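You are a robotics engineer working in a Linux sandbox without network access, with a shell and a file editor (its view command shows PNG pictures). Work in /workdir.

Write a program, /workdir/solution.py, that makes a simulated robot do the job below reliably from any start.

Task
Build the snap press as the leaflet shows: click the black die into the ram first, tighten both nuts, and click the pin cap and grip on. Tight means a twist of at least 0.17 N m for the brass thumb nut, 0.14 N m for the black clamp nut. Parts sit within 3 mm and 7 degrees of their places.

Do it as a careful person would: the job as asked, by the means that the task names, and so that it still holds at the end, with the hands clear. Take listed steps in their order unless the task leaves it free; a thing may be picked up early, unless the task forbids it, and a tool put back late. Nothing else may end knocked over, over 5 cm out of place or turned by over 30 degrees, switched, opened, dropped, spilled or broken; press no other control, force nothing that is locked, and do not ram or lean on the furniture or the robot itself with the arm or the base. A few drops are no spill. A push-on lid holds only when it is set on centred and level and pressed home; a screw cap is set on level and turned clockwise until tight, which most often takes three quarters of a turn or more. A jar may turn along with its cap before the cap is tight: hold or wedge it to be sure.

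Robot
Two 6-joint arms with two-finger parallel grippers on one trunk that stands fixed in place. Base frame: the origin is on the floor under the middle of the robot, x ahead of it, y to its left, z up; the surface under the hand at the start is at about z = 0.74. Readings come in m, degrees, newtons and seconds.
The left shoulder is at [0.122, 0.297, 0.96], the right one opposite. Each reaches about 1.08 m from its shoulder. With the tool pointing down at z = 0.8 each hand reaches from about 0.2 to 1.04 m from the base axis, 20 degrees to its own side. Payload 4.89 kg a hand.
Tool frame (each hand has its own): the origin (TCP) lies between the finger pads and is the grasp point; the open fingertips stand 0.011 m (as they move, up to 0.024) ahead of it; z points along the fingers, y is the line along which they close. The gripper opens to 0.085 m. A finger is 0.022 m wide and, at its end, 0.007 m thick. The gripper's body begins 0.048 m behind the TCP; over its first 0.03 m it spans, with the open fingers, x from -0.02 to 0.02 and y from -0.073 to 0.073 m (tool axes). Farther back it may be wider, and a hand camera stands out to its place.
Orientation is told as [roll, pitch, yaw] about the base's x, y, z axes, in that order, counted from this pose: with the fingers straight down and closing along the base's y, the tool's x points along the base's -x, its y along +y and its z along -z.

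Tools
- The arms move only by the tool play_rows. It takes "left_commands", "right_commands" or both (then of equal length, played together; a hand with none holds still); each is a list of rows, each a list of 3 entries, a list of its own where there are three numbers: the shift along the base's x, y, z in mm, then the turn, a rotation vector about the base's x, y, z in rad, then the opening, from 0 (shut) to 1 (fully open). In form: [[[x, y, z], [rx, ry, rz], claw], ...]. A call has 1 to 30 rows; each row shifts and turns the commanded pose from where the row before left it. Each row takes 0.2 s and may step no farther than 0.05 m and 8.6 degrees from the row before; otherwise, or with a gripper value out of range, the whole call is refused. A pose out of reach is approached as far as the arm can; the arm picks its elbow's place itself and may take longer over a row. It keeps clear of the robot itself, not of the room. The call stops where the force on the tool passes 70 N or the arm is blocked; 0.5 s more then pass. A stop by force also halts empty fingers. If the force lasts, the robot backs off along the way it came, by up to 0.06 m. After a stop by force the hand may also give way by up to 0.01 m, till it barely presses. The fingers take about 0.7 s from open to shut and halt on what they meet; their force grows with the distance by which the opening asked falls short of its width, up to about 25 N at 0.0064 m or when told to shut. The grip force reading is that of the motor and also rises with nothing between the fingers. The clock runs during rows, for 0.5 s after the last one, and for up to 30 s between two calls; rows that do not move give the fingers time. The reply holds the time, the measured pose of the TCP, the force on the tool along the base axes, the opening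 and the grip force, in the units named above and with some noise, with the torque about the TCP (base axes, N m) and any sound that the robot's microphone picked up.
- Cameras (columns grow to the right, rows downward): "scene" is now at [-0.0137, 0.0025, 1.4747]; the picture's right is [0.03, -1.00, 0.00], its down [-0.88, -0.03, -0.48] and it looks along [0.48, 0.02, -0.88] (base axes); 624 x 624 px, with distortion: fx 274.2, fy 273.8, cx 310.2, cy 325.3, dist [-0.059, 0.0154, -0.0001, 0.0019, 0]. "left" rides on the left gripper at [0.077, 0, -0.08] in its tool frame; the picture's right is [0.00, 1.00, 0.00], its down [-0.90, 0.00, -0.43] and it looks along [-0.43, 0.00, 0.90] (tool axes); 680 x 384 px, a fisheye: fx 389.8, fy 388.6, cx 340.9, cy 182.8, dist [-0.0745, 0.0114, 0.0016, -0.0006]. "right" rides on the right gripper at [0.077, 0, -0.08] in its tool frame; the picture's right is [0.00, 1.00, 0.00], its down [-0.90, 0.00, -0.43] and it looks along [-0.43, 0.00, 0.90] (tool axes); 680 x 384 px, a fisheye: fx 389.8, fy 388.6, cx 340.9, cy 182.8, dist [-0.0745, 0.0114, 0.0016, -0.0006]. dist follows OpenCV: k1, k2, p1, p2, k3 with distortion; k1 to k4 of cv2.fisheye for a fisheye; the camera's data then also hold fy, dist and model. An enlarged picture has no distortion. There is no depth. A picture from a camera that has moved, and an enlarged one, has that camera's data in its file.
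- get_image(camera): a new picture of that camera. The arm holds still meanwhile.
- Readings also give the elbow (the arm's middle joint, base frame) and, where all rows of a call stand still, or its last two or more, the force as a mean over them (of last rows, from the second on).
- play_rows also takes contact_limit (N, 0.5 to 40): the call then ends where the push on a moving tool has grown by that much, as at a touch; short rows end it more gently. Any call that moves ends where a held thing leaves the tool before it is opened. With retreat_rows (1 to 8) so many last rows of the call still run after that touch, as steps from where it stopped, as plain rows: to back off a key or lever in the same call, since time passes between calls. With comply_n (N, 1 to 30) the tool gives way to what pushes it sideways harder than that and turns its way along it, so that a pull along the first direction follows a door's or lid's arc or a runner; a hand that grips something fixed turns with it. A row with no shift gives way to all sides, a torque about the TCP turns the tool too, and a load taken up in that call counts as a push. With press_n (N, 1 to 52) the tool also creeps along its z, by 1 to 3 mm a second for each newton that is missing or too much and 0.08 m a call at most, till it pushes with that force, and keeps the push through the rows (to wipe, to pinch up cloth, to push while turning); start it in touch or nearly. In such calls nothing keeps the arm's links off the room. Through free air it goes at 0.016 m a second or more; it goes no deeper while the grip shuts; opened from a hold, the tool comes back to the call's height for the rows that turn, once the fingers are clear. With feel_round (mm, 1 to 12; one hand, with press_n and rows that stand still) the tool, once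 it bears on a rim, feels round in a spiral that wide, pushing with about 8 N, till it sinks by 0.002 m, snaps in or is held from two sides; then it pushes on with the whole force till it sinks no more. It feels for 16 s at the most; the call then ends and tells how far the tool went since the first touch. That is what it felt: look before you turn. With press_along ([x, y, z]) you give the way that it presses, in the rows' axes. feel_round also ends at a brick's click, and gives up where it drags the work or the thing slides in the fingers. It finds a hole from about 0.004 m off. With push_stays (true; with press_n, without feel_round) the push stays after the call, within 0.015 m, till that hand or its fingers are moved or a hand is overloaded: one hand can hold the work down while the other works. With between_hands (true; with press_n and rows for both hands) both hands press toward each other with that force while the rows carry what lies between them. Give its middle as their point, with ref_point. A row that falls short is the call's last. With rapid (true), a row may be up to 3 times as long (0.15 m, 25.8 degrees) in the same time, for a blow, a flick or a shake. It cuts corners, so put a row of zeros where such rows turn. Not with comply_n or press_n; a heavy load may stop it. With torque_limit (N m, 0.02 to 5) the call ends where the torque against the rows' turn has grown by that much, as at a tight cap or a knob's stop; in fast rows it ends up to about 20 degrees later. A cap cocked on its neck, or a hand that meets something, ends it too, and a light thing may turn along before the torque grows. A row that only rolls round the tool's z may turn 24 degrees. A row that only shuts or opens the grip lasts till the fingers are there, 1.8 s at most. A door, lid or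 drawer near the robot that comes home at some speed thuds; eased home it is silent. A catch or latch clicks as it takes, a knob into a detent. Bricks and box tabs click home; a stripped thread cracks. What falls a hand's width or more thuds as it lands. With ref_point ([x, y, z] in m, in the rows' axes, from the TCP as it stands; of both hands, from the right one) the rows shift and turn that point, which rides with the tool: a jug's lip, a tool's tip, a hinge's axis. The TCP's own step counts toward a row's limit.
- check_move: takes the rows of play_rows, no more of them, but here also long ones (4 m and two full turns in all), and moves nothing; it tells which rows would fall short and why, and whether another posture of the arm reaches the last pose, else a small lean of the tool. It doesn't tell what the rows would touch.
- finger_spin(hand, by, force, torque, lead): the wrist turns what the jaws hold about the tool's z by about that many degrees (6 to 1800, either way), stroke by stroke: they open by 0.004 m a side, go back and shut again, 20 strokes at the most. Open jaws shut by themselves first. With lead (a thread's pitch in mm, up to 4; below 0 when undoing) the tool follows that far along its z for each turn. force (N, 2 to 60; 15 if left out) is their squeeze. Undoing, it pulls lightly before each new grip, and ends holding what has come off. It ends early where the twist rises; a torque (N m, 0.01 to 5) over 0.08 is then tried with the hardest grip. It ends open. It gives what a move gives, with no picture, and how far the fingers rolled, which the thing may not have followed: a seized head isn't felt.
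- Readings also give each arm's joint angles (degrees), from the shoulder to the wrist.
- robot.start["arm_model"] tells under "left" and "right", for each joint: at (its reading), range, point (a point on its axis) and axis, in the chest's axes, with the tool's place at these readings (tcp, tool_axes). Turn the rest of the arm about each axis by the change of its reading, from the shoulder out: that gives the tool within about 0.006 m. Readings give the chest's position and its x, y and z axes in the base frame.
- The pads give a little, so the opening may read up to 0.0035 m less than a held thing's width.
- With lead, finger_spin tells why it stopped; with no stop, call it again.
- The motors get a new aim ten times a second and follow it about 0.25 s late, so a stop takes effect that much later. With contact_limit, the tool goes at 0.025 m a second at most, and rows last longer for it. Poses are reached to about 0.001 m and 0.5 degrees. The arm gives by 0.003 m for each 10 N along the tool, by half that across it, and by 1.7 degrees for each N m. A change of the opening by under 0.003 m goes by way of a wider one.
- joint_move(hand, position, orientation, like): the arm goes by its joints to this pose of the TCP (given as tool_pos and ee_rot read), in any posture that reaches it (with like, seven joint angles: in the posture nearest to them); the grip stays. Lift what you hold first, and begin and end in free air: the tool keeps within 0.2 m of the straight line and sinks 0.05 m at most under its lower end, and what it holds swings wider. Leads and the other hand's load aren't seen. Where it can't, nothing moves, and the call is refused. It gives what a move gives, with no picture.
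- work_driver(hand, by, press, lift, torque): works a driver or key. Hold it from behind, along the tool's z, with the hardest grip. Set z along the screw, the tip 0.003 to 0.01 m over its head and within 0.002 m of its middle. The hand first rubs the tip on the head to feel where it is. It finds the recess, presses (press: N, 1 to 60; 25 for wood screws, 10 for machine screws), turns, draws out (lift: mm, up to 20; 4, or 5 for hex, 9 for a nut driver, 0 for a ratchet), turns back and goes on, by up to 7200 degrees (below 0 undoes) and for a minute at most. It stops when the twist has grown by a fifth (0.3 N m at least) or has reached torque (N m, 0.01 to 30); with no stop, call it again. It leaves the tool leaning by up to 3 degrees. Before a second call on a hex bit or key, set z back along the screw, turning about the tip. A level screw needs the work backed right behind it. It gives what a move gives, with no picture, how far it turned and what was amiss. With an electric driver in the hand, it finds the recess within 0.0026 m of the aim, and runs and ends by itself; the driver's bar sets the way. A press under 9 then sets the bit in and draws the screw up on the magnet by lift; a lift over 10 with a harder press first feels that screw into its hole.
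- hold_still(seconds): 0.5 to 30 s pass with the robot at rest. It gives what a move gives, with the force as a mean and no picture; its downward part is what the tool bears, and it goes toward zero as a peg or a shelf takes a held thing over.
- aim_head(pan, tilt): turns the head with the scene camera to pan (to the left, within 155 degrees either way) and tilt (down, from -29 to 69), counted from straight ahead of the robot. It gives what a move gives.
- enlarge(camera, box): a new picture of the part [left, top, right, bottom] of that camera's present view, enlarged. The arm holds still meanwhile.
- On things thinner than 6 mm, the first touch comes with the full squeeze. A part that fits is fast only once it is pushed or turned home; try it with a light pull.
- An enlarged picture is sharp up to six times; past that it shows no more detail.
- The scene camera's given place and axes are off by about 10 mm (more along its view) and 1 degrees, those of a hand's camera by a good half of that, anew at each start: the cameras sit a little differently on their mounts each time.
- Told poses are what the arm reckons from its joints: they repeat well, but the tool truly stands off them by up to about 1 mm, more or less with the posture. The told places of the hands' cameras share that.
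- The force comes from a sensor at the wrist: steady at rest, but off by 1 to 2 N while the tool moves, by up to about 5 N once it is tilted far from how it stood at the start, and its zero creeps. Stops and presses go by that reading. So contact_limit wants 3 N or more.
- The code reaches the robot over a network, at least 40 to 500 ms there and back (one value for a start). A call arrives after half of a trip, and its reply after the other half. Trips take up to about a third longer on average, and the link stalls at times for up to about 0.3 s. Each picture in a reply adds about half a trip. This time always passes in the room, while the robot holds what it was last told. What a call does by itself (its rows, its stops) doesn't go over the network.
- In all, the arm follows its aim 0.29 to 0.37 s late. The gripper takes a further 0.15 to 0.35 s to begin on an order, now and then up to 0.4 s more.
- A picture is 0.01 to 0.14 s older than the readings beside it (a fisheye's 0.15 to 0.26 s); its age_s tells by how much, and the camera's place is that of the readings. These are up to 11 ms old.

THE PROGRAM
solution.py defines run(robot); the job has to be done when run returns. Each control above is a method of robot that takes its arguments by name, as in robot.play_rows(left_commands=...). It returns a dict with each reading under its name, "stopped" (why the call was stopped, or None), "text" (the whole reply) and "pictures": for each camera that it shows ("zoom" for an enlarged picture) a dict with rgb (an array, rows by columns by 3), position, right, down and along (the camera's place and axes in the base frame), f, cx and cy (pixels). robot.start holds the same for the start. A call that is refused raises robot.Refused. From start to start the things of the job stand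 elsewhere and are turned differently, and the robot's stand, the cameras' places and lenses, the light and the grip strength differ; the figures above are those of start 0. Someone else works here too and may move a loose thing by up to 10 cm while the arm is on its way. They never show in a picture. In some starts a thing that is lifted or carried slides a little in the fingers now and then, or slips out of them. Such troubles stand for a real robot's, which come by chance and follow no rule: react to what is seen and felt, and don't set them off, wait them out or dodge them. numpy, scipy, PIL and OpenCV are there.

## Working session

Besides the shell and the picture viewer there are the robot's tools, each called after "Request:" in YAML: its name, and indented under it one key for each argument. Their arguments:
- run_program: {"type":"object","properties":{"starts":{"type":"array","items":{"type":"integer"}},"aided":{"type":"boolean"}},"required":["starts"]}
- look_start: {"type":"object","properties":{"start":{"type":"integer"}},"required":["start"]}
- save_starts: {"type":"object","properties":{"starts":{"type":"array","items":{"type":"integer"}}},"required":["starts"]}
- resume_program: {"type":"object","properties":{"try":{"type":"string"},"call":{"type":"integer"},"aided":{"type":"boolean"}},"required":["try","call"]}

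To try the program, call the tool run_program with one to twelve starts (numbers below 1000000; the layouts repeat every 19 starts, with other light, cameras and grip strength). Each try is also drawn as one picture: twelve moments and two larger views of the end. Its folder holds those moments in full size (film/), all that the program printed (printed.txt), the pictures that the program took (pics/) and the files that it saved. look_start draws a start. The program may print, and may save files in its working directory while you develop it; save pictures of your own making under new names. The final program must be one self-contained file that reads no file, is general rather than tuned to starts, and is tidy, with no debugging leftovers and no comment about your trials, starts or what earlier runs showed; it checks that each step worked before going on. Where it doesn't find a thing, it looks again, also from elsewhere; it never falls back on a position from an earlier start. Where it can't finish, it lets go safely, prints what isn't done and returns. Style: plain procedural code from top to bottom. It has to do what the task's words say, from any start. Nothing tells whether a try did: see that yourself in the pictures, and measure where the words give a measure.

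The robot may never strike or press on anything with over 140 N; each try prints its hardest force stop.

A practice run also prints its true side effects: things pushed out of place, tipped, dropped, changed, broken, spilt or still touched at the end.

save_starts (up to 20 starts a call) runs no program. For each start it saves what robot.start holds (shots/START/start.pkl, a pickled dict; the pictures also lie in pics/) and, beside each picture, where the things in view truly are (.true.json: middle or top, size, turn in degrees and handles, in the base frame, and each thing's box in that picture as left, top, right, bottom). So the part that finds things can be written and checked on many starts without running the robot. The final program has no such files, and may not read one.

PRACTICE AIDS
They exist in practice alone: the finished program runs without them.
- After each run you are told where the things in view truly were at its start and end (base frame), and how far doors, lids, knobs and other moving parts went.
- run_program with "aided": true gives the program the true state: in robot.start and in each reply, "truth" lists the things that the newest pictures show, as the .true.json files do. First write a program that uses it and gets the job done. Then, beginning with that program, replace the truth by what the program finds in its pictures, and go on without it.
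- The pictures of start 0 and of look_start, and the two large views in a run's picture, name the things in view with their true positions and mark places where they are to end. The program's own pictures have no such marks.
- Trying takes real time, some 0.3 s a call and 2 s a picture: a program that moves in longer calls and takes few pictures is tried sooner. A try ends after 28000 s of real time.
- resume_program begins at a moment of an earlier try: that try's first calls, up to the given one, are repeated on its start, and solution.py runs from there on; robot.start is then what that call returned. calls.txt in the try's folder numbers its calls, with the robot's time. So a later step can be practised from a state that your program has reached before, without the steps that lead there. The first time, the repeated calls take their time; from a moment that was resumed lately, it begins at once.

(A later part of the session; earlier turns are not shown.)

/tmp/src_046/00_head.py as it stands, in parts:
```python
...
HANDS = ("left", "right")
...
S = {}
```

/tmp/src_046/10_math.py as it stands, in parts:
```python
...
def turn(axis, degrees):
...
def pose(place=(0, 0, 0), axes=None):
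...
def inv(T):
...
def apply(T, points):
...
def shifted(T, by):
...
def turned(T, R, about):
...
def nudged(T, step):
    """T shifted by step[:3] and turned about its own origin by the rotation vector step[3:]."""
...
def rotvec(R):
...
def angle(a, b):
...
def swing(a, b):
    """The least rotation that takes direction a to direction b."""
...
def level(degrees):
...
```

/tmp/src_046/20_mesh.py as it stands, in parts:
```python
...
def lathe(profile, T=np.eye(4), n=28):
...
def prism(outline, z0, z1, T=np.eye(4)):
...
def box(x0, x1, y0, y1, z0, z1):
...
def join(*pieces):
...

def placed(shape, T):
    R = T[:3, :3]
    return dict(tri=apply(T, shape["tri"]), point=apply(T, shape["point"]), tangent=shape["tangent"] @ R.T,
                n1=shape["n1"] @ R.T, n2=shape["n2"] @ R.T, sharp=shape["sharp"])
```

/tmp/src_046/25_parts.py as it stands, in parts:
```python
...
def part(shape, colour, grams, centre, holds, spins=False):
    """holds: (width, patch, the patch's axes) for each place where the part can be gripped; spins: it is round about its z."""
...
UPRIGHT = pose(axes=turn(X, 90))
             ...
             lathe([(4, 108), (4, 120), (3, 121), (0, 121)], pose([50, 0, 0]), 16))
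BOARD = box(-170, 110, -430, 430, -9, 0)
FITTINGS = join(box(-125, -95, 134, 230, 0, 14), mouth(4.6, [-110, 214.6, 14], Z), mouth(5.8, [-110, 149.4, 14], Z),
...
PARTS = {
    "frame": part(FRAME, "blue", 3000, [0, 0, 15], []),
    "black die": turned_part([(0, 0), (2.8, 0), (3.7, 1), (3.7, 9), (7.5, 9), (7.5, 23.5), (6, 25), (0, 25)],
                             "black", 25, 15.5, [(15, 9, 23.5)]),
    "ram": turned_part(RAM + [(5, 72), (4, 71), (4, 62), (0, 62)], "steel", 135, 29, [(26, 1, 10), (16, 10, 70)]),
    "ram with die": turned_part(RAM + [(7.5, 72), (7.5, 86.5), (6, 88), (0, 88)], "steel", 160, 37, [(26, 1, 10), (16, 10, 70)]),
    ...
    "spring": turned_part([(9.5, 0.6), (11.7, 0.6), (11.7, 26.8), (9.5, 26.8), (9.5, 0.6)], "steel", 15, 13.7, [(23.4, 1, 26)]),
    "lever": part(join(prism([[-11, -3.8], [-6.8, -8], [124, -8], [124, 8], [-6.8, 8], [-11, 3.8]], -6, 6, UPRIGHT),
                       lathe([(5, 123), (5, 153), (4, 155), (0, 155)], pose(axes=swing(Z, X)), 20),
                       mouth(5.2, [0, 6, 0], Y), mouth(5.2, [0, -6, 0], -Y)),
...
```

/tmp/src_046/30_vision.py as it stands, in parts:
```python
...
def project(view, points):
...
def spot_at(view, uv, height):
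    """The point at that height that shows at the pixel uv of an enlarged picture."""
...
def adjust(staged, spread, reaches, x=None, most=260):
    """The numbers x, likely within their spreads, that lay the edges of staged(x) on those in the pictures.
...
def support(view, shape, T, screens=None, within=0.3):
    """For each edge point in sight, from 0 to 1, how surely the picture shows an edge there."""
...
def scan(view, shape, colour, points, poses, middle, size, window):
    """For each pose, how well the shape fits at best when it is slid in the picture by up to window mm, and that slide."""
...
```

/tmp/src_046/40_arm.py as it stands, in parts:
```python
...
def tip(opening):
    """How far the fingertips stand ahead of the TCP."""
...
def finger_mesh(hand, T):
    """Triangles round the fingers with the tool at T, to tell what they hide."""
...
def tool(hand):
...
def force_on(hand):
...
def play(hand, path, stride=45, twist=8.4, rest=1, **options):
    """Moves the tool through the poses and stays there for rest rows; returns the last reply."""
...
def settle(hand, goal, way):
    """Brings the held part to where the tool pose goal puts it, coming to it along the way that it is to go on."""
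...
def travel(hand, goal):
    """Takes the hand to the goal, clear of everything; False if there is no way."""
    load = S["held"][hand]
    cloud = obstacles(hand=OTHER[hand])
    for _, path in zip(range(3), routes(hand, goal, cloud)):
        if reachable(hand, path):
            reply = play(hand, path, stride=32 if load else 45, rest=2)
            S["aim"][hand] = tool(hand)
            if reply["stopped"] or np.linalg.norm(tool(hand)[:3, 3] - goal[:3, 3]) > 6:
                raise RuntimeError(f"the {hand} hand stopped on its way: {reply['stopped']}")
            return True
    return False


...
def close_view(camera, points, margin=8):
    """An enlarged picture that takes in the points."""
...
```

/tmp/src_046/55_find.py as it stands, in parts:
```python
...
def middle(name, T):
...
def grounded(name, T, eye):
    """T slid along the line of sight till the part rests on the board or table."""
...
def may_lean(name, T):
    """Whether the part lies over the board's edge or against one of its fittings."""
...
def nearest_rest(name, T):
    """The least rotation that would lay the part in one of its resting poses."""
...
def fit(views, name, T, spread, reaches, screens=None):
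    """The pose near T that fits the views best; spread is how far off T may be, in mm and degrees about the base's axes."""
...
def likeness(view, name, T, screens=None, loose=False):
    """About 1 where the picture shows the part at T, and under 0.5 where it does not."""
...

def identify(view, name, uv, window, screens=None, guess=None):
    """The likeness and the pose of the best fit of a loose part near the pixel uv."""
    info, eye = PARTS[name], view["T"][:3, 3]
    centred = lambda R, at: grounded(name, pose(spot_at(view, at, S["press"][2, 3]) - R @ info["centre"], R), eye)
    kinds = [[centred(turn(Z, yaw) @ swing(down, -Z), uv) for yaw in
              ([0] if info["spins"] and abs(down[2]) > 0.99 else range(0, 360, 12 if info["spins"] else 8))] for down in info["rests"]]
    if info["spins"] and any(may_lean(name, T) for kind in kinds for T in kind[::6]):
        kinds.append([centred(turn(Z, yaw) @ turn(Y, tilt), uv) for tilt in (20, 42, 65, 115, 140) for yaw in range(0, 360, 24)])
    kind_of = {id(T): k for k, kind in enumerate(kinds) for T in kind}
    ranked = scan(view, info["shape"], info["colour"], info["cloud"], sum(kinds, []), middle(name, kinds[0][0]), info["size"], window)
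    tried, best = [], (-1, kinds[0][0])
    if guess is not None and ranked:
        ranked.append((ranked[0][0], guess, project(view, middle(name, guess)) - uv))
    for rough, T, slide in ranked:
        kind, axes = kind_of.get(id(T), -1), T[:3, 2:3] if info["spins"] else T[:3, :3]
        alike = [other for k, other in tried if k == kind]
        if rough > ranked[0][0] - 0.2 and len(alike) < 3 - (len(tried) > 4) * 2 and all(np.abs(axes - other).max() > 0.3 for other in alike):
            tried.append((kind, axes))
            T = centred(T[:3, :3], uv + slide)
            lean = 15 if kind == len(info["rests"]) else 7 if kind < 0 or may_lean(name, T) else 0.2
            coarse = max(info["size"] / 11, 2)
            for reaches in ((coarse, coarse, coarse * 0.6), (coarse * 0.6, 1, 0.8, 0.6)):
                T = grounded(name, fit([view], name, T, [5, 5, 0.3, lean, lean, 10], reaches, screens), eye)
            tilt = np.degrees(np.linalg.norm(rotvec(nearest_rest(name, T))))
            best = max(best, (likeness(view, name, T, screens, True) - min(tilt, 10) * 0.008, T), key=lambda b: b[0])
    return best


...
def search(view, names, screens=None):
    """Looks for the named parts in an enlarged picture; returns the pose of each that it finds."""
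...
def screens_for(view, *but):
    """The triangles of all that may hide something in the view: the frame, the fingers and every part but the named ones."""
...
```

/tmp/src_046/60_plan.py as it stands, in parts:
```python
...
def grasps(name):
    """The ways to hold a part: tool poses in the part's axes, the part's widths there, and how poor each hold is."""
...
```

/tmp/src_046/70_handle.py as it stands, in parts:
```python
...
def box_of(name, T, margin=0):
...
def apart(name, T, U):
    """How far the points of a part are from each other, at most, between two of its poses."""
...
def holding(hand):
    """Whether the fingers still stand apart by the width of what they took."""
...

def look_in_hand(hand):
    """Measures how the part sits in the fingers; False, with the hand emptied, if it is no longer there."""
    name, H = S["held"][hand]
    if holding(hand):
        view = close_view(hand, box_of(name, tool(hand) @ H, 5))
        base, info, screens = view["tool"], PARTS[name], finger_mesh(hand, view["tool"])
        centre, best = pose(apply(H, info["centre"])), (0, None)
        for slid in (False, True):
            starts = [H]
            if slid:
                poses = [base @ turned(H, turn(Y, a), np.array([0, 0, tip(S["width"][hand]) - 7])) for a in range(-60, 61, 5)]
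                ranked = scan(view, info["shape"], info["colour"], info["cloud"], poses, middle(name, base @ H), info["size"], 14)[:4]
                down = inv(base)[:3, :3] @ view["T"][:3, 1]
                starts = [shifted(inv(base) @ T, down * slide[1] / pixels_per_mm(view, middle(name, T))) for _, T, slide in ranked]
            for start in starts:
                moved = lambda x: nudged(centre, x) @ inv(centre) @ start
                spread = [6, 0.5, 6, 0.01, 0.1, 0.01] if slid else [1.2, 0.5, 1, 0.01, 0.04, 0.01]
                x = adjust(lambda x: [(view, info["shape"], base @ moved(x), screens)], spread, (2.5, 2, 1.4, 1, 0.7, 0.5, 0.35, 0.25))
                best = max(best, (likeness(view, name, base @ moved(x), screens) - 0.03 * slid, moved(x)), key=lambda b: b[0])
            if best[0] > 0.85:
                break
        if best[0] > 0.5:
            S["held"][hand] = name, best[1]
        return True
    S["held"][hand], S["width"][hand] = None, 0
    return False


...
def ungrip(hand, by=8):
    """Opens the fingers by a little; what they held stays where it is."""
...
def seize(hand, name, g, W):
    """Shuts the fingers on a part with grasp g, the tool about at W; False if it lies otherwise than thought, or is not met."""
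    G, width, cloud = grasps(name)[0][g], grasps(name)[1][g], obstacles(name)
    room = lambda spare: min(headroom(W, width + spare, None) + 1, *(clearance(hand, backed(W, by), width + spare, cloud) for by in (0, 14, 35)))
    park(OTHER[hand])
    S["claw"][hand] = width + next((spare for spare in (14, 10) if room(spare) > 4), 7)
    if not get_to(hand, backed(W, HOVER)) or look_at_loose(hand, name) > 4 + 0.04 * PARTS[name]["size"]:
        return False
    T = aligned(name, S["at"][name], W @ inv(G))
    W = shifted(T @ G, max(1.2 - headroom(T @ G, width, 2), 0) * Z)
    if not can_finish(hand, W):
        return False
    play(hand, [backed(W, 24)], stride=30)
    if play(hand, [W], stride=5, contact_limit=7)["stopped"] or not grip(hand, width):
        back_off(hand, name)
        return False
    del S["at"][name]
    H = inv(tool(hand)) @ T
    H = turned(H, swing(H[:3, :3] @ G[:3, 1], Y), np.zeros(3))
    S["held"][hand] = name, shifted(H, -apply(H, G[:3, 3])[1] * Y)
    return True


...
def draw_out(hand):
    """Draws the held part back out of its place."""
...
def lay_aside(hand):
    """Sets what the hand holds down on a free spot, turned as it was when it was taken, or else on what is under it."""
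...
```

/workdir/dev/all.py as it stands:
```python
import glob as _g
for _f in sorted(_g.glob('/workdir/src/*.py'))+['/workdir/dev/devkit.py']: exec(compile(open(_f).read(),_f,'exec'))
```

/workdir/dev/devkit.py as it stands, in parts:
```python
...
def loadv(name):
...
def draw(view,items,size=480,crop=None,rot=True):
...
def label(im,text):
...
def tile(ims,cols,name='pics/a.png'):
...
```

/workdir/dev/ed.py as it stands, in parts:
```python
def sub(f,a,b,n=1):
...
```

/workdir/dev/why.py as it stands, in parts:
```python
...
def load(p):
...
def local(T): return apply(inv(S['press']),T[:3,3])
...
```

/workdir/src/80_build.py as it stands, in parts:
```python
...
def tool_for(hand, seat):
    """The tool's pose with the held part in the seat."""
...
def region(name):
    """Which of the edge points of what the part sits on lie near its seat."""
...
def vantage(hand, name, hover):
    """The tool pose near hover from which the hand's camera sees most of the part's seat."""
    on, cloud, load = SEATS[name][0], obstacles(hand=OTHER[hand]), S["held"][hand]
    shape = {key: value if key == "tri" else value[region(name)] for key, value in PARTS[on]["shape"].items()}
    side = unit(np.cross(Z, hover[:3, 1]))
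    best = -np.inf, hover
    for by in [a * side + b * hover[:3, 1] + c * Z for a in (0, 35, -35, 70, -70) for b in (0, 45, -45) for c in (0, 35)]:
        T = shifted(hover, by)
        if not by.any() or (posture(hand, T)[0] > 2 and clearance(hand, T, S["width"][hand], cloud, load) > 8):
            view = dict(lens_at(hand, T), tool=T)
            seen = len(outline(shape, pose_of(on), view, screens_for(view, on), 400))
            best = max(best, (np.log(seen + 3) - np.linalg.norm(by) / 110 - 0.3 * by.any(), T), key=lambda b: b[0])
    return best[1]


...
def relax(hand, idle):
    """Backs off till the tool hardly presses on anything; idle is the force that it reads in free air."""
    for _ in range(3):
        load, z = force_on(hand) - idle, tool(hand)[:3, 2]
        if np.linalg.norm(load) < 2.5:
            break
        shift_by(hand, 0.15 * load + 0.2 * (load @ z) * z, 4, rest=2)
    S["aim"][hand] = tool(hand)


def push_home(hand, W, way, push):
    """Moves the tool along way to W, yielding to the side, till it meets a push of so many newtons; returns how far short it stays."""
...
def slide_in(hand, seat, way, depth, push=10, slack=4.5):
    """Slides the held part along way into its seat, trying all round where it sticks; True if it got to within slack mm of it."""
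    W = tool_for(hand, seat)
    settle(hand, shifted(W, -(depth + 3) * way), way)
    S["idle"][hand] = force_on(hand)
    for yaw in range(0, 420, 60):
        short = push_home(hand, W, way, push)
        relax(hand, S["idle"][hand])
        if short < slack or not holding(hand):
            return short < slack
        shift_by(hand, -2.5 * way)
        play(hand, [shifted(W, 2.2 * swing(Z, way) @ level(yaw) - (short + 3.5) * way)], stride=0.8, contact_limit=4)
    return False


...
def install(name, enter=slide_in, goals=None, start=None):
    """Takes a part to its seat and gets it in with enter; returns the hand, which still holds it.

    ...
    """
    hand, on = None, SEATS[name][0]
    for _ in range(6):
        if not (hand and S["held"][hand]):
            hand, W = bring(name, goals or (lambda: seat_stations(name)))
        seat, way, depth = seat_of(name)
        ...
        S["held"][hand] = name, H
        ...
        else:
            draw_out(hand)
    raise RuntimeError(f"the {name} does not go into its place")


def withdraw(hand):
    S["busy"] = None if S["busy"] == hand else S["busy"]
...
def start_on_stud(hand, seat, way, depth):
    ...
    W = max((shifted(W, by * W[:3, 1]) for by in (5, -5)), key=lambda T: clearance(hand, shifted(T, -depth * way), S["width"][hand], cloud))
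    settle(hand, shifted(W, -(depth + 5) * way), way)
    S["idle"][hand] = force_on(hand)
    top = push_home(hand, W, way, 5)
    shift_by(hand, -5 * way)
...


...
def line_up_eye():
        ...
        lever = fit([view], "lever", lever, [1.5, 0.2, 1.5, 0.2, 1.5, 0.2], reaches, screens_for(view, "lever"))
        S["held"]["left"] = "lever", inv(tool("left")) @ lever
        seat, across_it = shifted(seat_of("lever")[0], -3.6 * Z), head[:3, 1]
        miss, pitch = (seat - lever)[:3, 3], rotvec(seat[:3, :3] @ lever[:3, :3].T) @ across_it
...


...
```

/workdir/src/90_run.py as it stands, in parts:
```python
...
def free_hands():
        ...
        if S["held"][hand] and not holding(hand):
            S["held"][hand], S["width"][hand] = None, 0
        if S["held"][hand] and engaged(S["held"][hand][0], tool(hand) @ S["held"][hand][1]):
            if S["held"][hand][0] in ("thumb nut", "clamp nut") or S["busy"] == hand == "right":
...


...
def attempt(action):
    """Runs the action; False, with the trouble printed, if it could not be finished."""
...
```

View /workdir/pics/a.png

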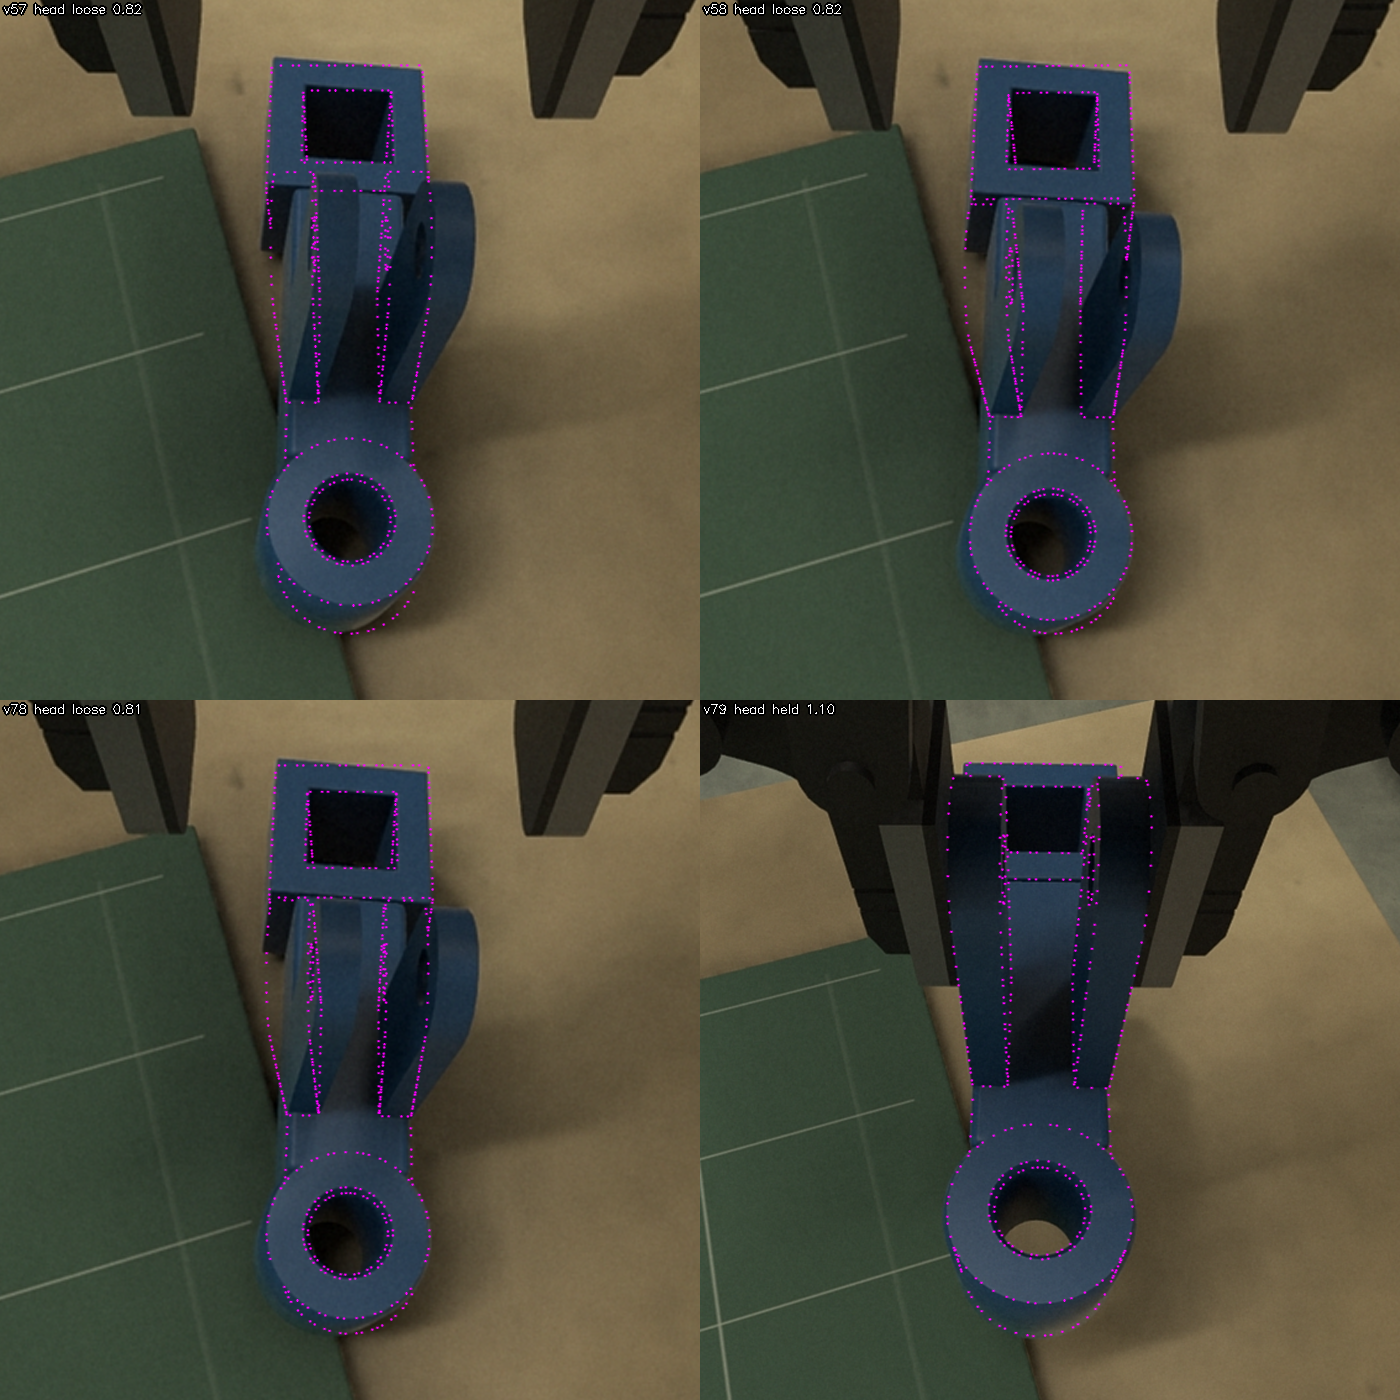

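```bash
cd /workdir; cat > /tmp/e2.py <<'EOF'
exec(open('dev/ed.py').read())
import re
def swap(F,name,new):
    s=open(F).read(); m=re.search(r'^def %s\(.*?(?=^\n\n(?:def |# ---|[A-Z]+ = )|\Z)'%name,s,re.S|re.M); open(F,'w').write(s[:m.start()]+new.lstrip('\n')+s[m.end():])
swap('src/55_find.py','identify','''
def fit_loose(view, name, T, lean, screens):
    """The likeness and the pose of the best fit near T of a part that lies loose, and may lean by about so many degrees."""
    coarse = max(PARTS[name]["size"] / 11, 2)
    for reaches in ((coarse, coarse, coarse * 0.6), (coarse * 0.6, 1, 0.8, 0.6)):
        T = grounded(name, fit([view], name, T, [5, 5, 0.3, lean, lean, 10], reaches, screens), view["T"][:3, 3])
    tilt = np.degrees(np.linalg.norm(rotvec(nearest_rest(name, T))))
    return likeness(view, name, T, screens, True) - min(tilt, 10) * 0.008, T


def identify(view, name, uv, window, screens=None, guess=None):
    """The likeness and the pose of the best fit of a loose part near the pixel uv; guess is how it lay before."""
    info, eye = PARTS[name], view["T"][:3, 3]
    centred = lambda R, at: grounded(name, pose(spot_at(view, at, S["press"][2, 3]) - R @ info["centre"], R), eye)
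    kinds = [[centred(turn(Z, yaw) @ swing(down, -Z), uv) for yaw in
              ([0] if info["spins"] and abs(down[2]) > 0.99 else range(0, 360, 12 if info["spins"] else 8))] for down in info["rests"]]
    if info["spins"] and any(may_lean(name, T) for kind in kinds for T in kind[::6]):
        kinds.append([centred(turn(Z, yaw) @ turn(Y, tilt), uv) for tilt in (20, 42, 65, 115, 140) for yaw in range(0, 360, 24)])
    kind_of = {id(T): k for k, kind in enumerate(kinds) for T in kind}
    ranked = scan(view, info["shape"], info["colour"], info["cloud"], sum(kinds, []), middle(name, kinds[0][0]), info["size"], window)
    tried, fits = [], [(-1, kinds[0][0])]
    for rough, T, slide in ranked:
        kind, axes = kind_of[id(T)], T[:3, 2:3] if info["spins"] else T[:3, :3]
        alike = [other for k, other in tried if k == kind]
        if rough > ranked[0][0] - 0.2 and len(alike) < 3 - (len(tried) > 4) * 2 and all(np.abs(axes - other).max() > 0.3 for other in alike):
            tried.append((kind, axes))
            T = centred(T[:3, :3], uv + slide)
            fits.append(fit_loose(view, name, T, 15 if kind == len(info["rests"]) else 7 if may_lean(name, T) else 0.2, screens))
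    if guess is not None:
        fits += [fit_loose(view, name, guess, lean, screens) for lean in (0.2, 7)]
    best = lambda: max(fits, key=lambda f: f[0] + 0.12 * (guess is not None and apart(name, f[1], guess) < 8))
    score, T = best()
    if not info["spins"] and 0.45 < score < 1.05 and may_lean(name, T):
        fits += [fit_loose(view, name, turned(T, turn(level(yaw), 12), middle(name, T)), 7, screens) for yaw in range(0, 360, 60)]
    return best()
''')
swap('src/70_handle.py','look_in_hand','''
def fit_held(view, name, H, spread, screens):
    """The likeness and the pose in the tool of the best fit near H of a held part."""
    centre, base = pose(middle(name, H)), view["tool"]
    moved = lambda x: nudged(centre, x) @ inv(centre) @ H
    x = adjust(lambda x: [(view, PARTS[name]["shape"], base @ moved(x), screens)], spread, (2.5, 2, 1.4, 1, 0.7, 0.5, 0.35, 0.25))
    return likeness(view, name, base @ moved(x), screens), moved(x)


def look_in_hand(hand):
    """Measures how the part sits in the fingers; False, with the hand emptied, if it is no longer there."""
    name, H = S["held"][hand]
    if not holding(hand):
        S["held"][hand] = None
        ungrip(hand, 4)
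        return False
    view = close_view(hand, box_of(name, tool(hand) @ H, 7))
    base, info, screens = view["tool"], PARTS[name], finger_mesh(hand, view["tool"])
    fits = [fit_held(view, name, shifted(H, by * Y), [1, 0.5, 0.8, 0.01, 0.04, 0.01], screens) for by in (0, 1.1, -1.1)]
    score, U = max(fits, key=lambda f: f[0])
    far = np.linalg.norm((middle(name, U) - middle(name, H))[::2]) > 1.8
    if score < 0.85 or far:  # It may have slid along the fingers, or swung about the pads.
        poses = [base @ turned(H, turn(Y, a), np.array([0, 0, tip(S["width"][hand]) - 7])) for a in range(-60, 61, 5)]
        ranked = scan(view, info["shape"], info["colour"], info["cloud"], poses, middle(name, base @ H), info["size"], 14)[:4]
        per_mm = np.diff(project(view, middle(name, base @ H) + np.outer([0, 1], base[:3, 2]))[:, 1])[0]
        starts = [shifted(inv(base) @ T, slide[1] / per_mm * Z) for _, T, slide in ranked] + [shifted(H, by * Z) for by in (5, -4)]
        slid = max((fit_held(view, name, start, [0.7, 0.7, 5, 0.01, 0.1, 0.01], screens) for start in starts), key=lambda f: f[0])
        score, U = slid if slid[0] > score + (-0.05 if far else 0.08) else (score, U)
    if score > 0.5:
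        S["held"][hand] = name, U
    return True
''')
F='src/70_handle.py'
sub(F,'next((spare for spare in (14, 10) if room(spare) > 4), 7)','next((spare for spare, least in ((26, 9), (14, 4), (10, 4)) if room(spare) > least), 7)')
F='src/80_build.py'
sub(F,'''    W = tool_for(hand, seat)
    settle(hand, shifted(W, -(depth + 3) * way), way)
    S["idle"][hand] = force_on(hand)
    for yaw in range(0, 420, 60):
        short = push_home(hand, W, way, push)
        relax(hand, S["idle"][hand])
        if short < slack or not holding(hand):
            return short < slack
''','''    W, latched = tool_for(hand, seat), S["clicked"]
    settle(hand, shifted(W, -(depth + 8) * way), way)
    S["idle"][hand] = force_on(hand)
    for yaw in range(0, 420, 60):
        short = push_home(hand, W, way, push)
        relax(hand, S["idle"][hand])
        if short < slack or S["clicked"] > latched or not holding(hand):
            return holding(hand)
''')
sub(F,'''    settle(hand, shifted(W, -(depth + 5) * way), way)
    S["idle"][hand] = force_on(hand)
    top =''','''    settle(hand, shifted(W, -(depth + 8) * way), way)
    S["idle"][hand] = force_on(hand)
    top =''')
sub(F,'''    for _ in range(6):
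        if not (hand and S["held"][hand]):''','''    for tries in range(6):
        if not (hand and S["held"][hand]):''')
sub(F,'''        else:
            draw_out(hand)
    raise RuntimeError(f"the {name} does not go''','''        else:
            draw_out(hand)
            if tries % 2:
                lay_aside(hand)
    raise RuntimeError(f"the {name} does not go''')
sub(F,'''        S["held"]["left"] = "lever", inv(tool("left")) @ lever
''','''        if support(view, PARTS["lever"]["shape"], lever, screens_for(view, "lever"), 0.6).mean() < 0.3:
            raise RuntimeError("the lever is not seen between the cheeks")
        S["held"]["left"] = "lever", inv(tool("left")) @ lever
''')
sub('src/40_arm.py','''            reply = play(hand, path, stride=32 if load else 45, rest=2)
            S["aim"][hand] = tool(hand)
            if reply["stopped"] or np.linalg.norm(tool(hand)[:3, 3] - goal[:3, 3]) > 6:
                raise RuntimeError(f"the {hand} hand stopped on its way: {reply['stopped']}")
            return True
''','''            for leg in (path, [goal]):
                stopped = play(hand, leg, stride=32 if load else 45, rest=2)["stopped"]
                S["aim"][hand], miss = tool(hand), np.linalg.norm(tool(hand)[:3, 3] - goal[:3, 3])
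                if stopped or miss > 20:
                    break
                if miss < 5:
                    return True
            raise RuntimeError(f"the {hand} hand stopped on its way: {stopped or 'it fell short'}")
''')
sub('src/90_run.py','''    for _ in range(3):
        if attempt(step):''','''    for _ in range(5):
        if attempt(step):''')
sub('src/90_run.py','''            S["held"][hand], S["width"][hand] = None, 0
''','''            look_in_hand(hand)
''')
EOF
python3 /tmp/e2.py; cat > /tmp/t1.py <<'EOF'
exec(open('/workdir/dev/why.py').read())
def marks(d): return pickle.load(open(d+'/marks.pkl','rb'))
ims=[]
def test_loose(d,state,i,guess_from=None):
    load(d+'/'+state); M=marks(d); _,n,T,t=[m for m in M if m[0]==i][0]; v=loadv(f'{d}/v{i}')
    if guess_from is not None: T=guess_from(M)
    S['held']=dict.fromkeys(HANDS); S['at'].pop(n,None); S['reading'][v['camera']+'_opening']=0.04
    sc=screens_for(v,n); t0=time.time(); s,U=identify(v,n,project(v,middle(n,T)),8+0.15*PARTS[n]['size'],sc,T)
    print(d,i,n,t,'->%.2f'%s,'apart %.1f'%apart(n,U,T),'tilt %.1f'%angle(U[:3,2],Z),'%.1fs'%(time.time()-t0)); ims.append(label(draw(v,[(PARTS[n]['shape'],U)],500,1.2),f'v{i} {n} {s:.2f}'))
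test_loose('runs/047_start4','step5.state',57)
def g(M):
    T=[m for m in M if m[0]==76][0][2]; U=[m for m in M if m[0]==77][0][2]
    return grounded('lever',shifted(T,(-25)*Z),middle('lever',T)+Z)
test_loose('runs/047_start8','step10.state',77,g)
test_loose('runs/047_start8','step10.state',78)
tile(ims,3)
EOF
python3 /tmp/t1.py
```

```text
runs/047_start4 57 head loose 0.82 ->1.08 apart 8.4 tilt 8.9 0.9s
runs/047_start8 77 lever loose 0.99 ->0.99 apart 1.7 tilt 0.4 0.7s
runs/047_start8 78 lever loose 0.81 ->0.81 apart 0.0 tilt 0.0 0.6s
```

View /workdir/pics/a.png

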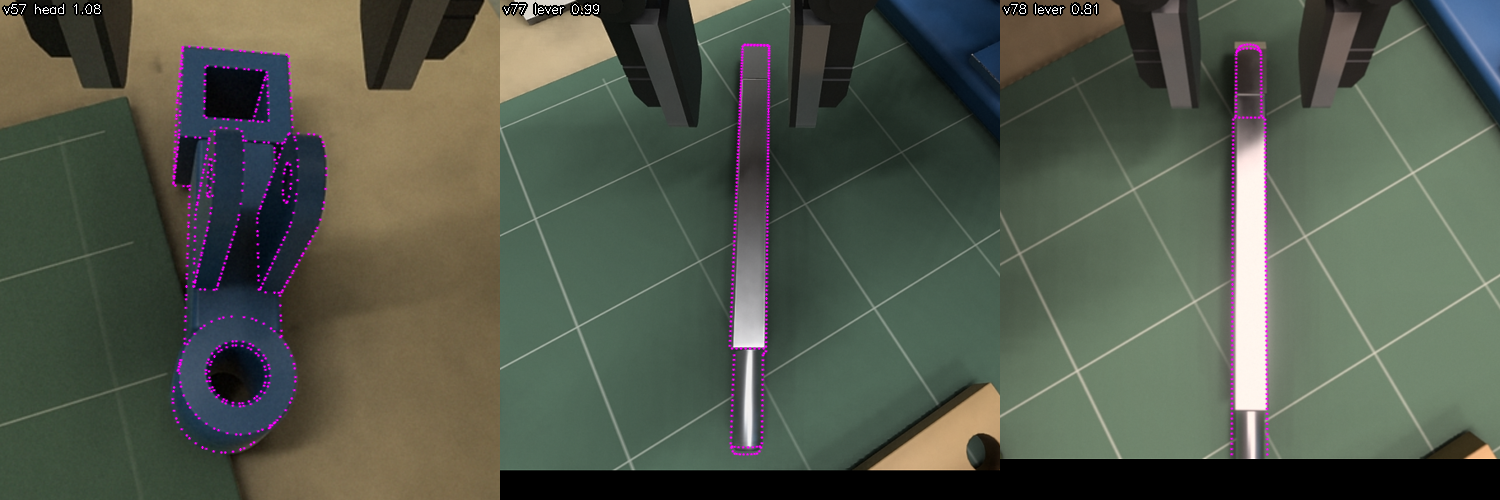

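```bash
cd /workdir; cat > /tmp/t2.py <<'EOF'
exec(open('/workdir/dev/why.py').read())
import glob
full=PARTS['lever']['shape']
def thinned(k):
    p=full['point']; long=(abs(full['tangent'][:,0])>0.99)&(p[:,0]>4)&(p[:,0]<116)
    keep=~long|((p[:,0]//1.6).astype(int)%k==0)
    return {key:v if key=='tri' else v[keep] for key,v in full.items()}
for d in sorted(glob.glob('runs/04[67]_start*')):
    if not os.path.exists(d+'/step10.state'): continue
    M=pickle.load(open(d+'/marks.pkl','rb'))
    for i,n,T,t in M:
        if n=='lever' and t.startswith('loose'):
            load(d+'/step10.state'); v=loadv(f'{d}/v{i}'); S['held']=dict.fromkeys(HANDS); S['at']={}; S['reading'][v['camera']+'_opening']=0.03
            if local(T)[2]>19: continue
            sc=screens_for(v,n); out=[]
            for k in (1,4):
                PARTS['lever']['shape']=thinned(k)
                a=fit_loose(v,n,T,0.2,sc)[0]
                R=turned(T,turn(Z,180),apply(T,[72,0,0]))
                b=max(fit_loose(v,n,shifted(R,s*R[:3,0]),0.2,sc)[0] for s in (-6,0,6))
                out.append('%.2f / %.2f (%+.2f)'%(a,b,a-b))
            print(d[5:],i,t,'up %.0f'%abs(T[2,2]),*out)
EOF
python3 /tmp/t2.py
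```

```text
046_start11 78 loose 1.07 up 1 1.07 / 0.88 (+0.19) 0.98 / 0.78 (+0.19)
046_start11 79 loose 1.11 up 1 1.11 / 1.04 (+0.07) 0.98 / 0.86 (+0.12)
046_start16 74 loose 1.06 up 1 1.01 / 0.74 (+0.27) 0.94 / 0.74 (+0.20)
046_start16 75 loose 1.08 up 1 1.10 / 0.93 (+0.17) 1.05 / 0.77 (+0.28)
046_start18 104 loose 0.92 up 1 0.91 / 0.88 (+0.04) 0.85 / 0.79 (+0.05)
046_start18 105 loose 1.08 up 1 1.05 / 0.90 (+0.15) 0.97 / 0.77 (+0.20)
046_start2 74 loose 1.07 up 1 1.07 / 0.88 (+0.19) 1.02 / 0.78 (+0.23)
046_start2 75 loose 1.06 up 1 1.09 / 1.00 (+0.09) 0.98 / 0.88 (+0.11)
046_start3 87 loose 1.08 up 1 1.05 / 0.86 (+0.19) 1.02 / 0.72 (+0.29)
046_start3 88 loose 1.07 up 1 1.07 / 0.93 (+0.14) 0.95 / 0.71 (+0.24)
047_start14 85 loose 1.07 up 1 1.06 / 0.88 (+0.18) 1.02 / 0.79 (+0.23)
047_start14 86 loose 1.17 up 1 1.17 / 0.98 (+0.20) 1.06 / 0.84 (+0.22)
047_start15 79 loose 1.07 up 1 1.05 / 0.91 (+0.14) 0.99 / 0.83 (+0.17)
047_start15 80 loose 1.09 up 1 1.09 / 1.00 (+0.09) 0.95 / 0.88 (+0.06)
047_start4 116 loose 0.96 up 1 0.92 / 0.88 (+0.04) 0.88 / 0.76 (+0.12)
047_start4 117 loose 1.14 up 1 1.14 / 1.00 (+0.14) 1.03 / 0.83 (+0.20)
047_start4 118 loose 1.16 up 1 1.16 / 0.99 (+0.17) 1.07 / 0.84 (+0.23)
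047_start5 116 loose 1.01 up 1 1.00 / 0.95 (+0.04) 0.97 / 0.82 (+0.16)
047_start5 117 loose 1.14 up 1 1.14 / 0.97 (+0.17) 1.03 / 0.78 (+0.25)
047_start8 77 loose 0.99 up 1 0.99 / 0.97 (+0.02) 0.83 / 0.95 (-0.12)
047_start8 78 loose 0.81 up 1 0.81 / 0.97 (-0.16) 0.75 / 1.05 (-0.30)
047_start8 88 loose 0.96 up 1 0.95 / 0.79 (+0.16) 1.04 / 0.78 (+0.26)
047_start8 89 loose 1.16 up 1 1.14 / 0.88 (+0.26) 1.08 / 0.88 (+0.20)
```

```bash
cd /workdir; cat > /tmp/e3.py <<'EOF'
exec(open('dev/ed.py').read())
sub('src/20_mesh.py','''def placed(shape, T):
    R = T[:3, :3]
    return dict(tri=apply(T, shape["tri"]), point=apply(T, shape["point"]), tangent=shape["tangent"] @ R.T,
                n1=shape["n1"] @ R.T, n2=shape["n2"] @ R.T, sharp=shape["sharp"])
''','''def only(shape, chosen):
    """The shape with no other edge points than the chosen ones."""
    return {key: value if key == "tri" else value[chosen] for key, value in shape.items()}
''')
sub('src/80_build.py','''shape = {key: value if key == "tri" else value[region(name)] for key, value in PARTS[on]["shape"].items()}''','''shape = only(PARTS[on]["shape"], region(name))''')
sub('src/25_parts.py','''BOARD = box(''','''BAR = prism([[-11, -3.8], [-6.8, -8], [124, -8], [124, 8], [-6.8, 8], [-11, 3.8]], -6, 6, UPRIGHT)
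BAR = only(BAR, (abs(BAR["point"][:, 0] - 60) > 56) | (BAR["point"][:, 0] % 4.8 < 1.6))  # The ends tell which way round the lever lies.
BOARD = box(''')
sub('src/25_parts.py','''join(prism([[-11, -3.8], [-6.8, -8], [124, -8], [124, 8], [-6.8, 8], [-11, 3.8]], -6, 6, UPRIGHT),
                       lathe(''','''join(BAR, lathe(''')
sub('src/55_find.py','f[0] + 0.12 * (guess','f[0] + 0.08 * (guess')
EOF
grep -n "placed(" src/*.py dev/*.py | head; python3 /tmp/e3.py
cat > /tmp/t3.py <<'EOF'
exec(open('/workdir/dev/why.py').read())
import glob,sys
vec=lambda s:np.array([float(x) for x in s.split()])
for d in sorted(glob.glob(sys.argv[1])):
    M={m[0]:m for m in pickle.load(open(d+'/marks.pkl','rb')) if m[3].startswith('held')}; load(d+'/step0.state'); ts=[]; ls=[]
    for l in open(d+'/log.txt'):
        m=re.search(r' in hand (.*) v(\d+) l ([\d.]+) mid \[(.*?)\] d \[(.*?)\] \[(.*?)\] op ([\d.]+)',l)
        if not m: continue
        n,i=m[1],int(m[2]); v=loadv(f'{d}/v{i}'); h=v['camera']; H2=inv(v['tool'])@M[i][2]
        R=Rotation.from_rotvec(np.radians(vec(m[6]))).as_matrix().T@H2[:3,:3]; H=pose(vec(m[4])-vec(m[5])-R@PARTS[n]['centre'],R)
        S['held'][h]=n,H; S['width'][h]=min(grasps(n)[1],key=lambda w:abs(w-float(m[7]))) if 0 else float(m[7]); S['reading'][h+'_opening']=float(m[7])/1000
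        close_view=lambda *a:v; tool=lambda h:v['tool']
        t=time.time(); look_in_hand(h); ts.append(time.time()-t); U=S['held'][h][1]; l2=likeness(v,n,v['tool']@U,finger_mesh(h,v['tool'])); ls.append(l2-float(m[3]))
        dd=middle(n,U)-middle(n,H)
        if np.linalg.norm(middle(n,U)-middle(n,H2))>0.9 or np.linalg.norm(vec(m[5]))>1.8 or l2<0.75: print(d[5:],n,i,'l',m[3],'-> %.2f'%l2,'d',vec(m[5]),'->',dd,'rot %.1f'%np.degrees(rotvec(U[:3,:3]@H[:3,:3].T))[1],'toolz',v['tool'][2,[0,2]])
    print(d,'n',len(ts),'mean time %.2f max %.1f'%(np.mean(ts),max(ts)),'dl %.3f'%np.mean(ls),flush=True)
EOF
(python3 /tmp/t3.py 'runs/046_start*' > /tmp/o46.txt 2>&1 &) ; python3 /tmp/t3.py 'runs/047_start*'; sleep 5; cat /tmp/o46.txt
```

```text
src/20_mesh.py:69:def placed(shape, T):
dev/t8.py:24:def pc(y1,g1,o1,b1,t1,y2,g2,o2,b2,t2,w,pz,py,r,L,R): return join(cradle(y1,w,g1,o1,b1,t1),cradle(y2,w,g2,o2,b2,t2),placed(pin(r,2.3,3,L,R,1),pose([0,py,pz],swing(Z,-Y))))
dev/t8.py:28:def lc(e0,ec,L,tr,TL,eh,y1,y2,g,o,t): return join(placed(lever(e0,ec,6,8,L,tr,TL,eh),pose([0,0,22],turn(Z,-90))),cradle(y1,5,g,o,14,t),cradle(y2,5,g,o,14,t))
047_start10 edge guide 48 l 1.10 -> 1.22 d [-0.87 -0.09 -0.25] -> [-0.85 -1.19 -0.26] rot 0.2 toolz [ 0.13 -0.99]
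047_start10 edge guide 49 l 1.05 -> 1.15 d [-0.02 -0.14  0.06] -> [-0.08 -1.21  0.11] rot -0.2 toolz [ 0. -1.]
047_start10 head 61 l 1.02 -> 0.92 d [ 1.95 -0.3   4.38] -> [ 0.13 -0.34  7.07] rot 2.2 toolz [ 0.25 -0.97]
runs/047_start10 n 39 mean time 0.18 max 0.6 dl 0.015
047_start12 edge guide 50 l 1.13 -> 0.97 d [0.67 0.07 1.67] -> [1.22 1.09 0.24] rot 3.0 toolz [ 0.01 -1.  ]
runs/047_start12 n 38 mean time 0.16 max 0.5 dl -0.004
runs/047_start13 n 37 mean time 0.17 max 0.6 dl 0.001
047_start14 lever 83 l 1.25 -> 1.24 d [-0.74 -0.26  0.6 ] -> [-0.41 -0.06 -0.23] rot -0.2 toolz [ 0. -1.]
047_start14 pin 95 l 0.82 -> 0.81 d [-2.11  0.41  1.11] -> [-0.15  1.44  0.08] rot -0.6 toolz [ 0.49 -0.87]
runs/047_start14 n 39 mean time 0.18 max 0.5 dl 0.002
047_start15 edge guide 32 l 0.97 -> 1.03 d [-0.63 -0.2   0.24] -> [-0.45 -1.34  0.06] rot -0.4 toolz [ 0. -1.]
047_start15 edge guide 33 l 1.09 -> 1.15 d [-0.25 -0.08  0.26] -> [-0.24 -1.18  0.25] rot -0.3 toolz [ 0.01 -1.  ]
047_start15 pin 69 l 0.92 -> 0.95 d [ 0.34 -0.15  0.13] -> [ 0.33 -1.13  0.15] rot -0.0 toolz [ 0.5  -0.87]
runs/047_start15 n 41 mean time 0.17 max 0.5 dl 0.015
047_start17 pin 65 l 0.94 -> 0.94 d [ 0.08 -0.04 -0.08] -> [ 0.02  1.01 -0.06] rot -0.4 toolz [ 0.35 -0.94]
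runs/047_start17 n 35 mean time 0.17 max 0.5 dl 0.000
runs/047_start4 n 40 mean time 0.16 max 0.5 dl 0.012
047_start5 black die 18 l 0.88 -> 0.92 d [ 4.46 -0.13 -0.36] -> [0.05 0.85 5.61] rot 0.3 toolz [-0. -1.]
047_start5 head 74 l 0.83 -> 0.81 d [0.99 0.22 2.88] -> [0.48 0.31 3.8 ] rot 2.7 toolz [ 0.01 -1.  ]
047_start5 clamp nut 78 l 0.92 -> 1.06 d [-1.98  0.26 -1.62] -> [ 0.09  0.38 -4.17] rot -0.6 toolz [ 0.01 -1.  ]
047_start5 pin 124 l 0.87 -> 1.04 d [-0.17  0.22 -0.25] -> [-0.2   1.55 -0.21] rot 0.9 toolz [ 0.58 -0.82]
runs/047_start5 n 43 mean time 0.16 max 0.5 dl 0.013
047_start8 black die 18 l 0.63 -> 0.93 d [-0.73 -0.04 -0.39] -> [-0.83 -1.34 -0.41] rot 0.9 toolz [-0. -1.]
047_start8 black die 19 l 0.66 -> 0.90 d [ 4.27  0.02 -5.87] -> [-0.14 -1.33 -0.15] rot 1.0 toolz [-0. -1.]
047_start8 lever 80 l 0.85 -> 0.75 d [ 0.12  0.12 -0.06] -> [-0.02  0.1  -0.05] rot -0.2 toolz [ 0.26 -0.97]
047_start8 lever 82 l 0.81 -> 0.78 d [-5.93 -0.38 23.08] -> [-10.76  -0.66  31.56] rot -34.8 toolz [ 0.26 -0.97]
047_start8 lever 87 l 0.78 -> 0.86 d [ -0.21  -1.38 -10.97] -> [-0.03 -1.55  0.02] rot -0.4 toolz [ 0.26 -0.97]
runs/047_start8 n 41 mean time 0.16 max 0.5 dl 0.021
runs/047_start9 n 40 mean time 0.15 max 0.5 dl 0.001
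runs/046_start0 n 41 mean time 0.18 max 0.5 dl 0.010
046_start1 edge guide 28 l 1.19 -> 1.17 d [-0.85 -0.1  -0.04] -> [-0.59 -1.06 -0.36] rot 0.1 toolz [ 0. -1.]
046_start1 ram with die 69 l 0.71 -> 0.70 d [-0.57 -0.35  0.45] -> [-0.53 -0.43  0.39] rot -0.3 toolz [-0.02 -1.  ]
046_start1 ram with die 70 l 0.74 -> 0.74 d [-0.2  -0.01  0.22] -> [-0.18 -0.01  0.18] rot 0.1 toolz [-0.02 -1.  ]
runs/046_start1 n 40 mean time 0.19 max 0.6 dl 0.003
046_start11 spring 54 l 0.80 -> 0.66 d [-1.87 -0.07  2.04] -> [ 0.19 -0.03  0.3 ] rot -0.0 toolz [-0.87 -0.5 ]
runs/046_start11 n 38 mean time 0.18 max 0.5 dl 0.002
046_start15 edge guide 32 l 0.93 -> 1.09 d [-0.51 -0.06 -0.06] -> [-0.63 -1.35  0.04] rot -0.4 toolz [-0. -1.]
046_start15 edge guide 33 l 1.03 -> 1.16 d [-0.16 -0.   -0.08] -> [-0.29 -1.27  0.05] rot 0.3 toolz [ 0. -1.]
046_start15 thumb nut 41 l 1.17 -> 1.19 d [1.9  0.01 1.3 ] -> [ 0.03 -0.11  3.57] rot -0.1 toolz [ 0.02 -1.  ]
runs/046_start15 n 10 mean time 0.17 max 0.5 dl 0.052
046_start16 pin 83 l 0.87 -> 0.90 d [ 0.08 -0.1   0.07] -> [-0.08  1.56  0.  ] rot 0.3 toolz [ 0.58 -0.82]
runs/046_start16 n 37 mean time 0.18 max 0.6 dl 0.003
046_start18 edge guide 29 l 1.14 -> 1.17 d [-0.45  0.02  0.26] -> [-0.38 -0.93 -0.22] rot -0.3 toolz [ 0. -1.]
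046_start18 ram with die 90 l 0.72 -> 0.72 d [-0.24 -0.1   0.25] -> [-0.22 -0.1   0.22] rot 0.0 toolz [-0.71 -0.71]
runs/046_start18 n 54 mean time 0.16 max 0.5 dl 0.011
runs/046_start2 n 37 mean time 0.15 max 0.2 dl 0.004
046_start3 head 39 l 0.97 -> 0.81 d [2.4  0.18 4.43] -> [1.67 0.67 0.48] rot 0.2 toolz [-0.01 -1.  ]
046_start3 clamp nut 44 l 1.03 -> 1.03 d [ 0.61 -0.03  5.64] -> [ 0.11 -0.07  6.1 ] rot -0.8 toolz [ 0. -1.]
046_start3 ram with die 73 l 0.73 -> 0.72 d [-0.09  0.14  0.1 ] -> [-0.06  0.14  0.06] rot -0.4 toolz [-0.73 -0.68]
046_start3 pin 97 l 1.17 -> 1.16 d [-2.06 -0.17 -0.15] -> [-2.07 -0.18 -0.15] rot -1.0 toolz [-0.01 -0.96]
runs/046_start3 n 39 mean time 0.20 max 0.6 dl -0.003
046_start6 spring 63 l 1.18 -> 1.20 d [ 0.25 -0.38  0.13] -> [ 0.35 -1.37  0.26] rot -2.5 toolz [ 0.01 -1.  ]
046_start6 pin 84 l 0.85 -> 1.00 d [0.63 0.05 0.31] -> [ 0.75 -1.43  0.25] rot -0.2 toolz [ 0.5  -0.87]
046_start6 pin 85 l 0.84 -> 0.87 d [ 0.27 -0.02 -0.05] -> [ 0.19 -1.41  0.  ] rot -0.0 toolz [ 0.34 -0.94]
runs/046_start6 n 39 mean time 0.15 max 0.5 dl 0.018
runs/046_start7 n 41 mean time 0.15 max 0.5 dl 0.004
```

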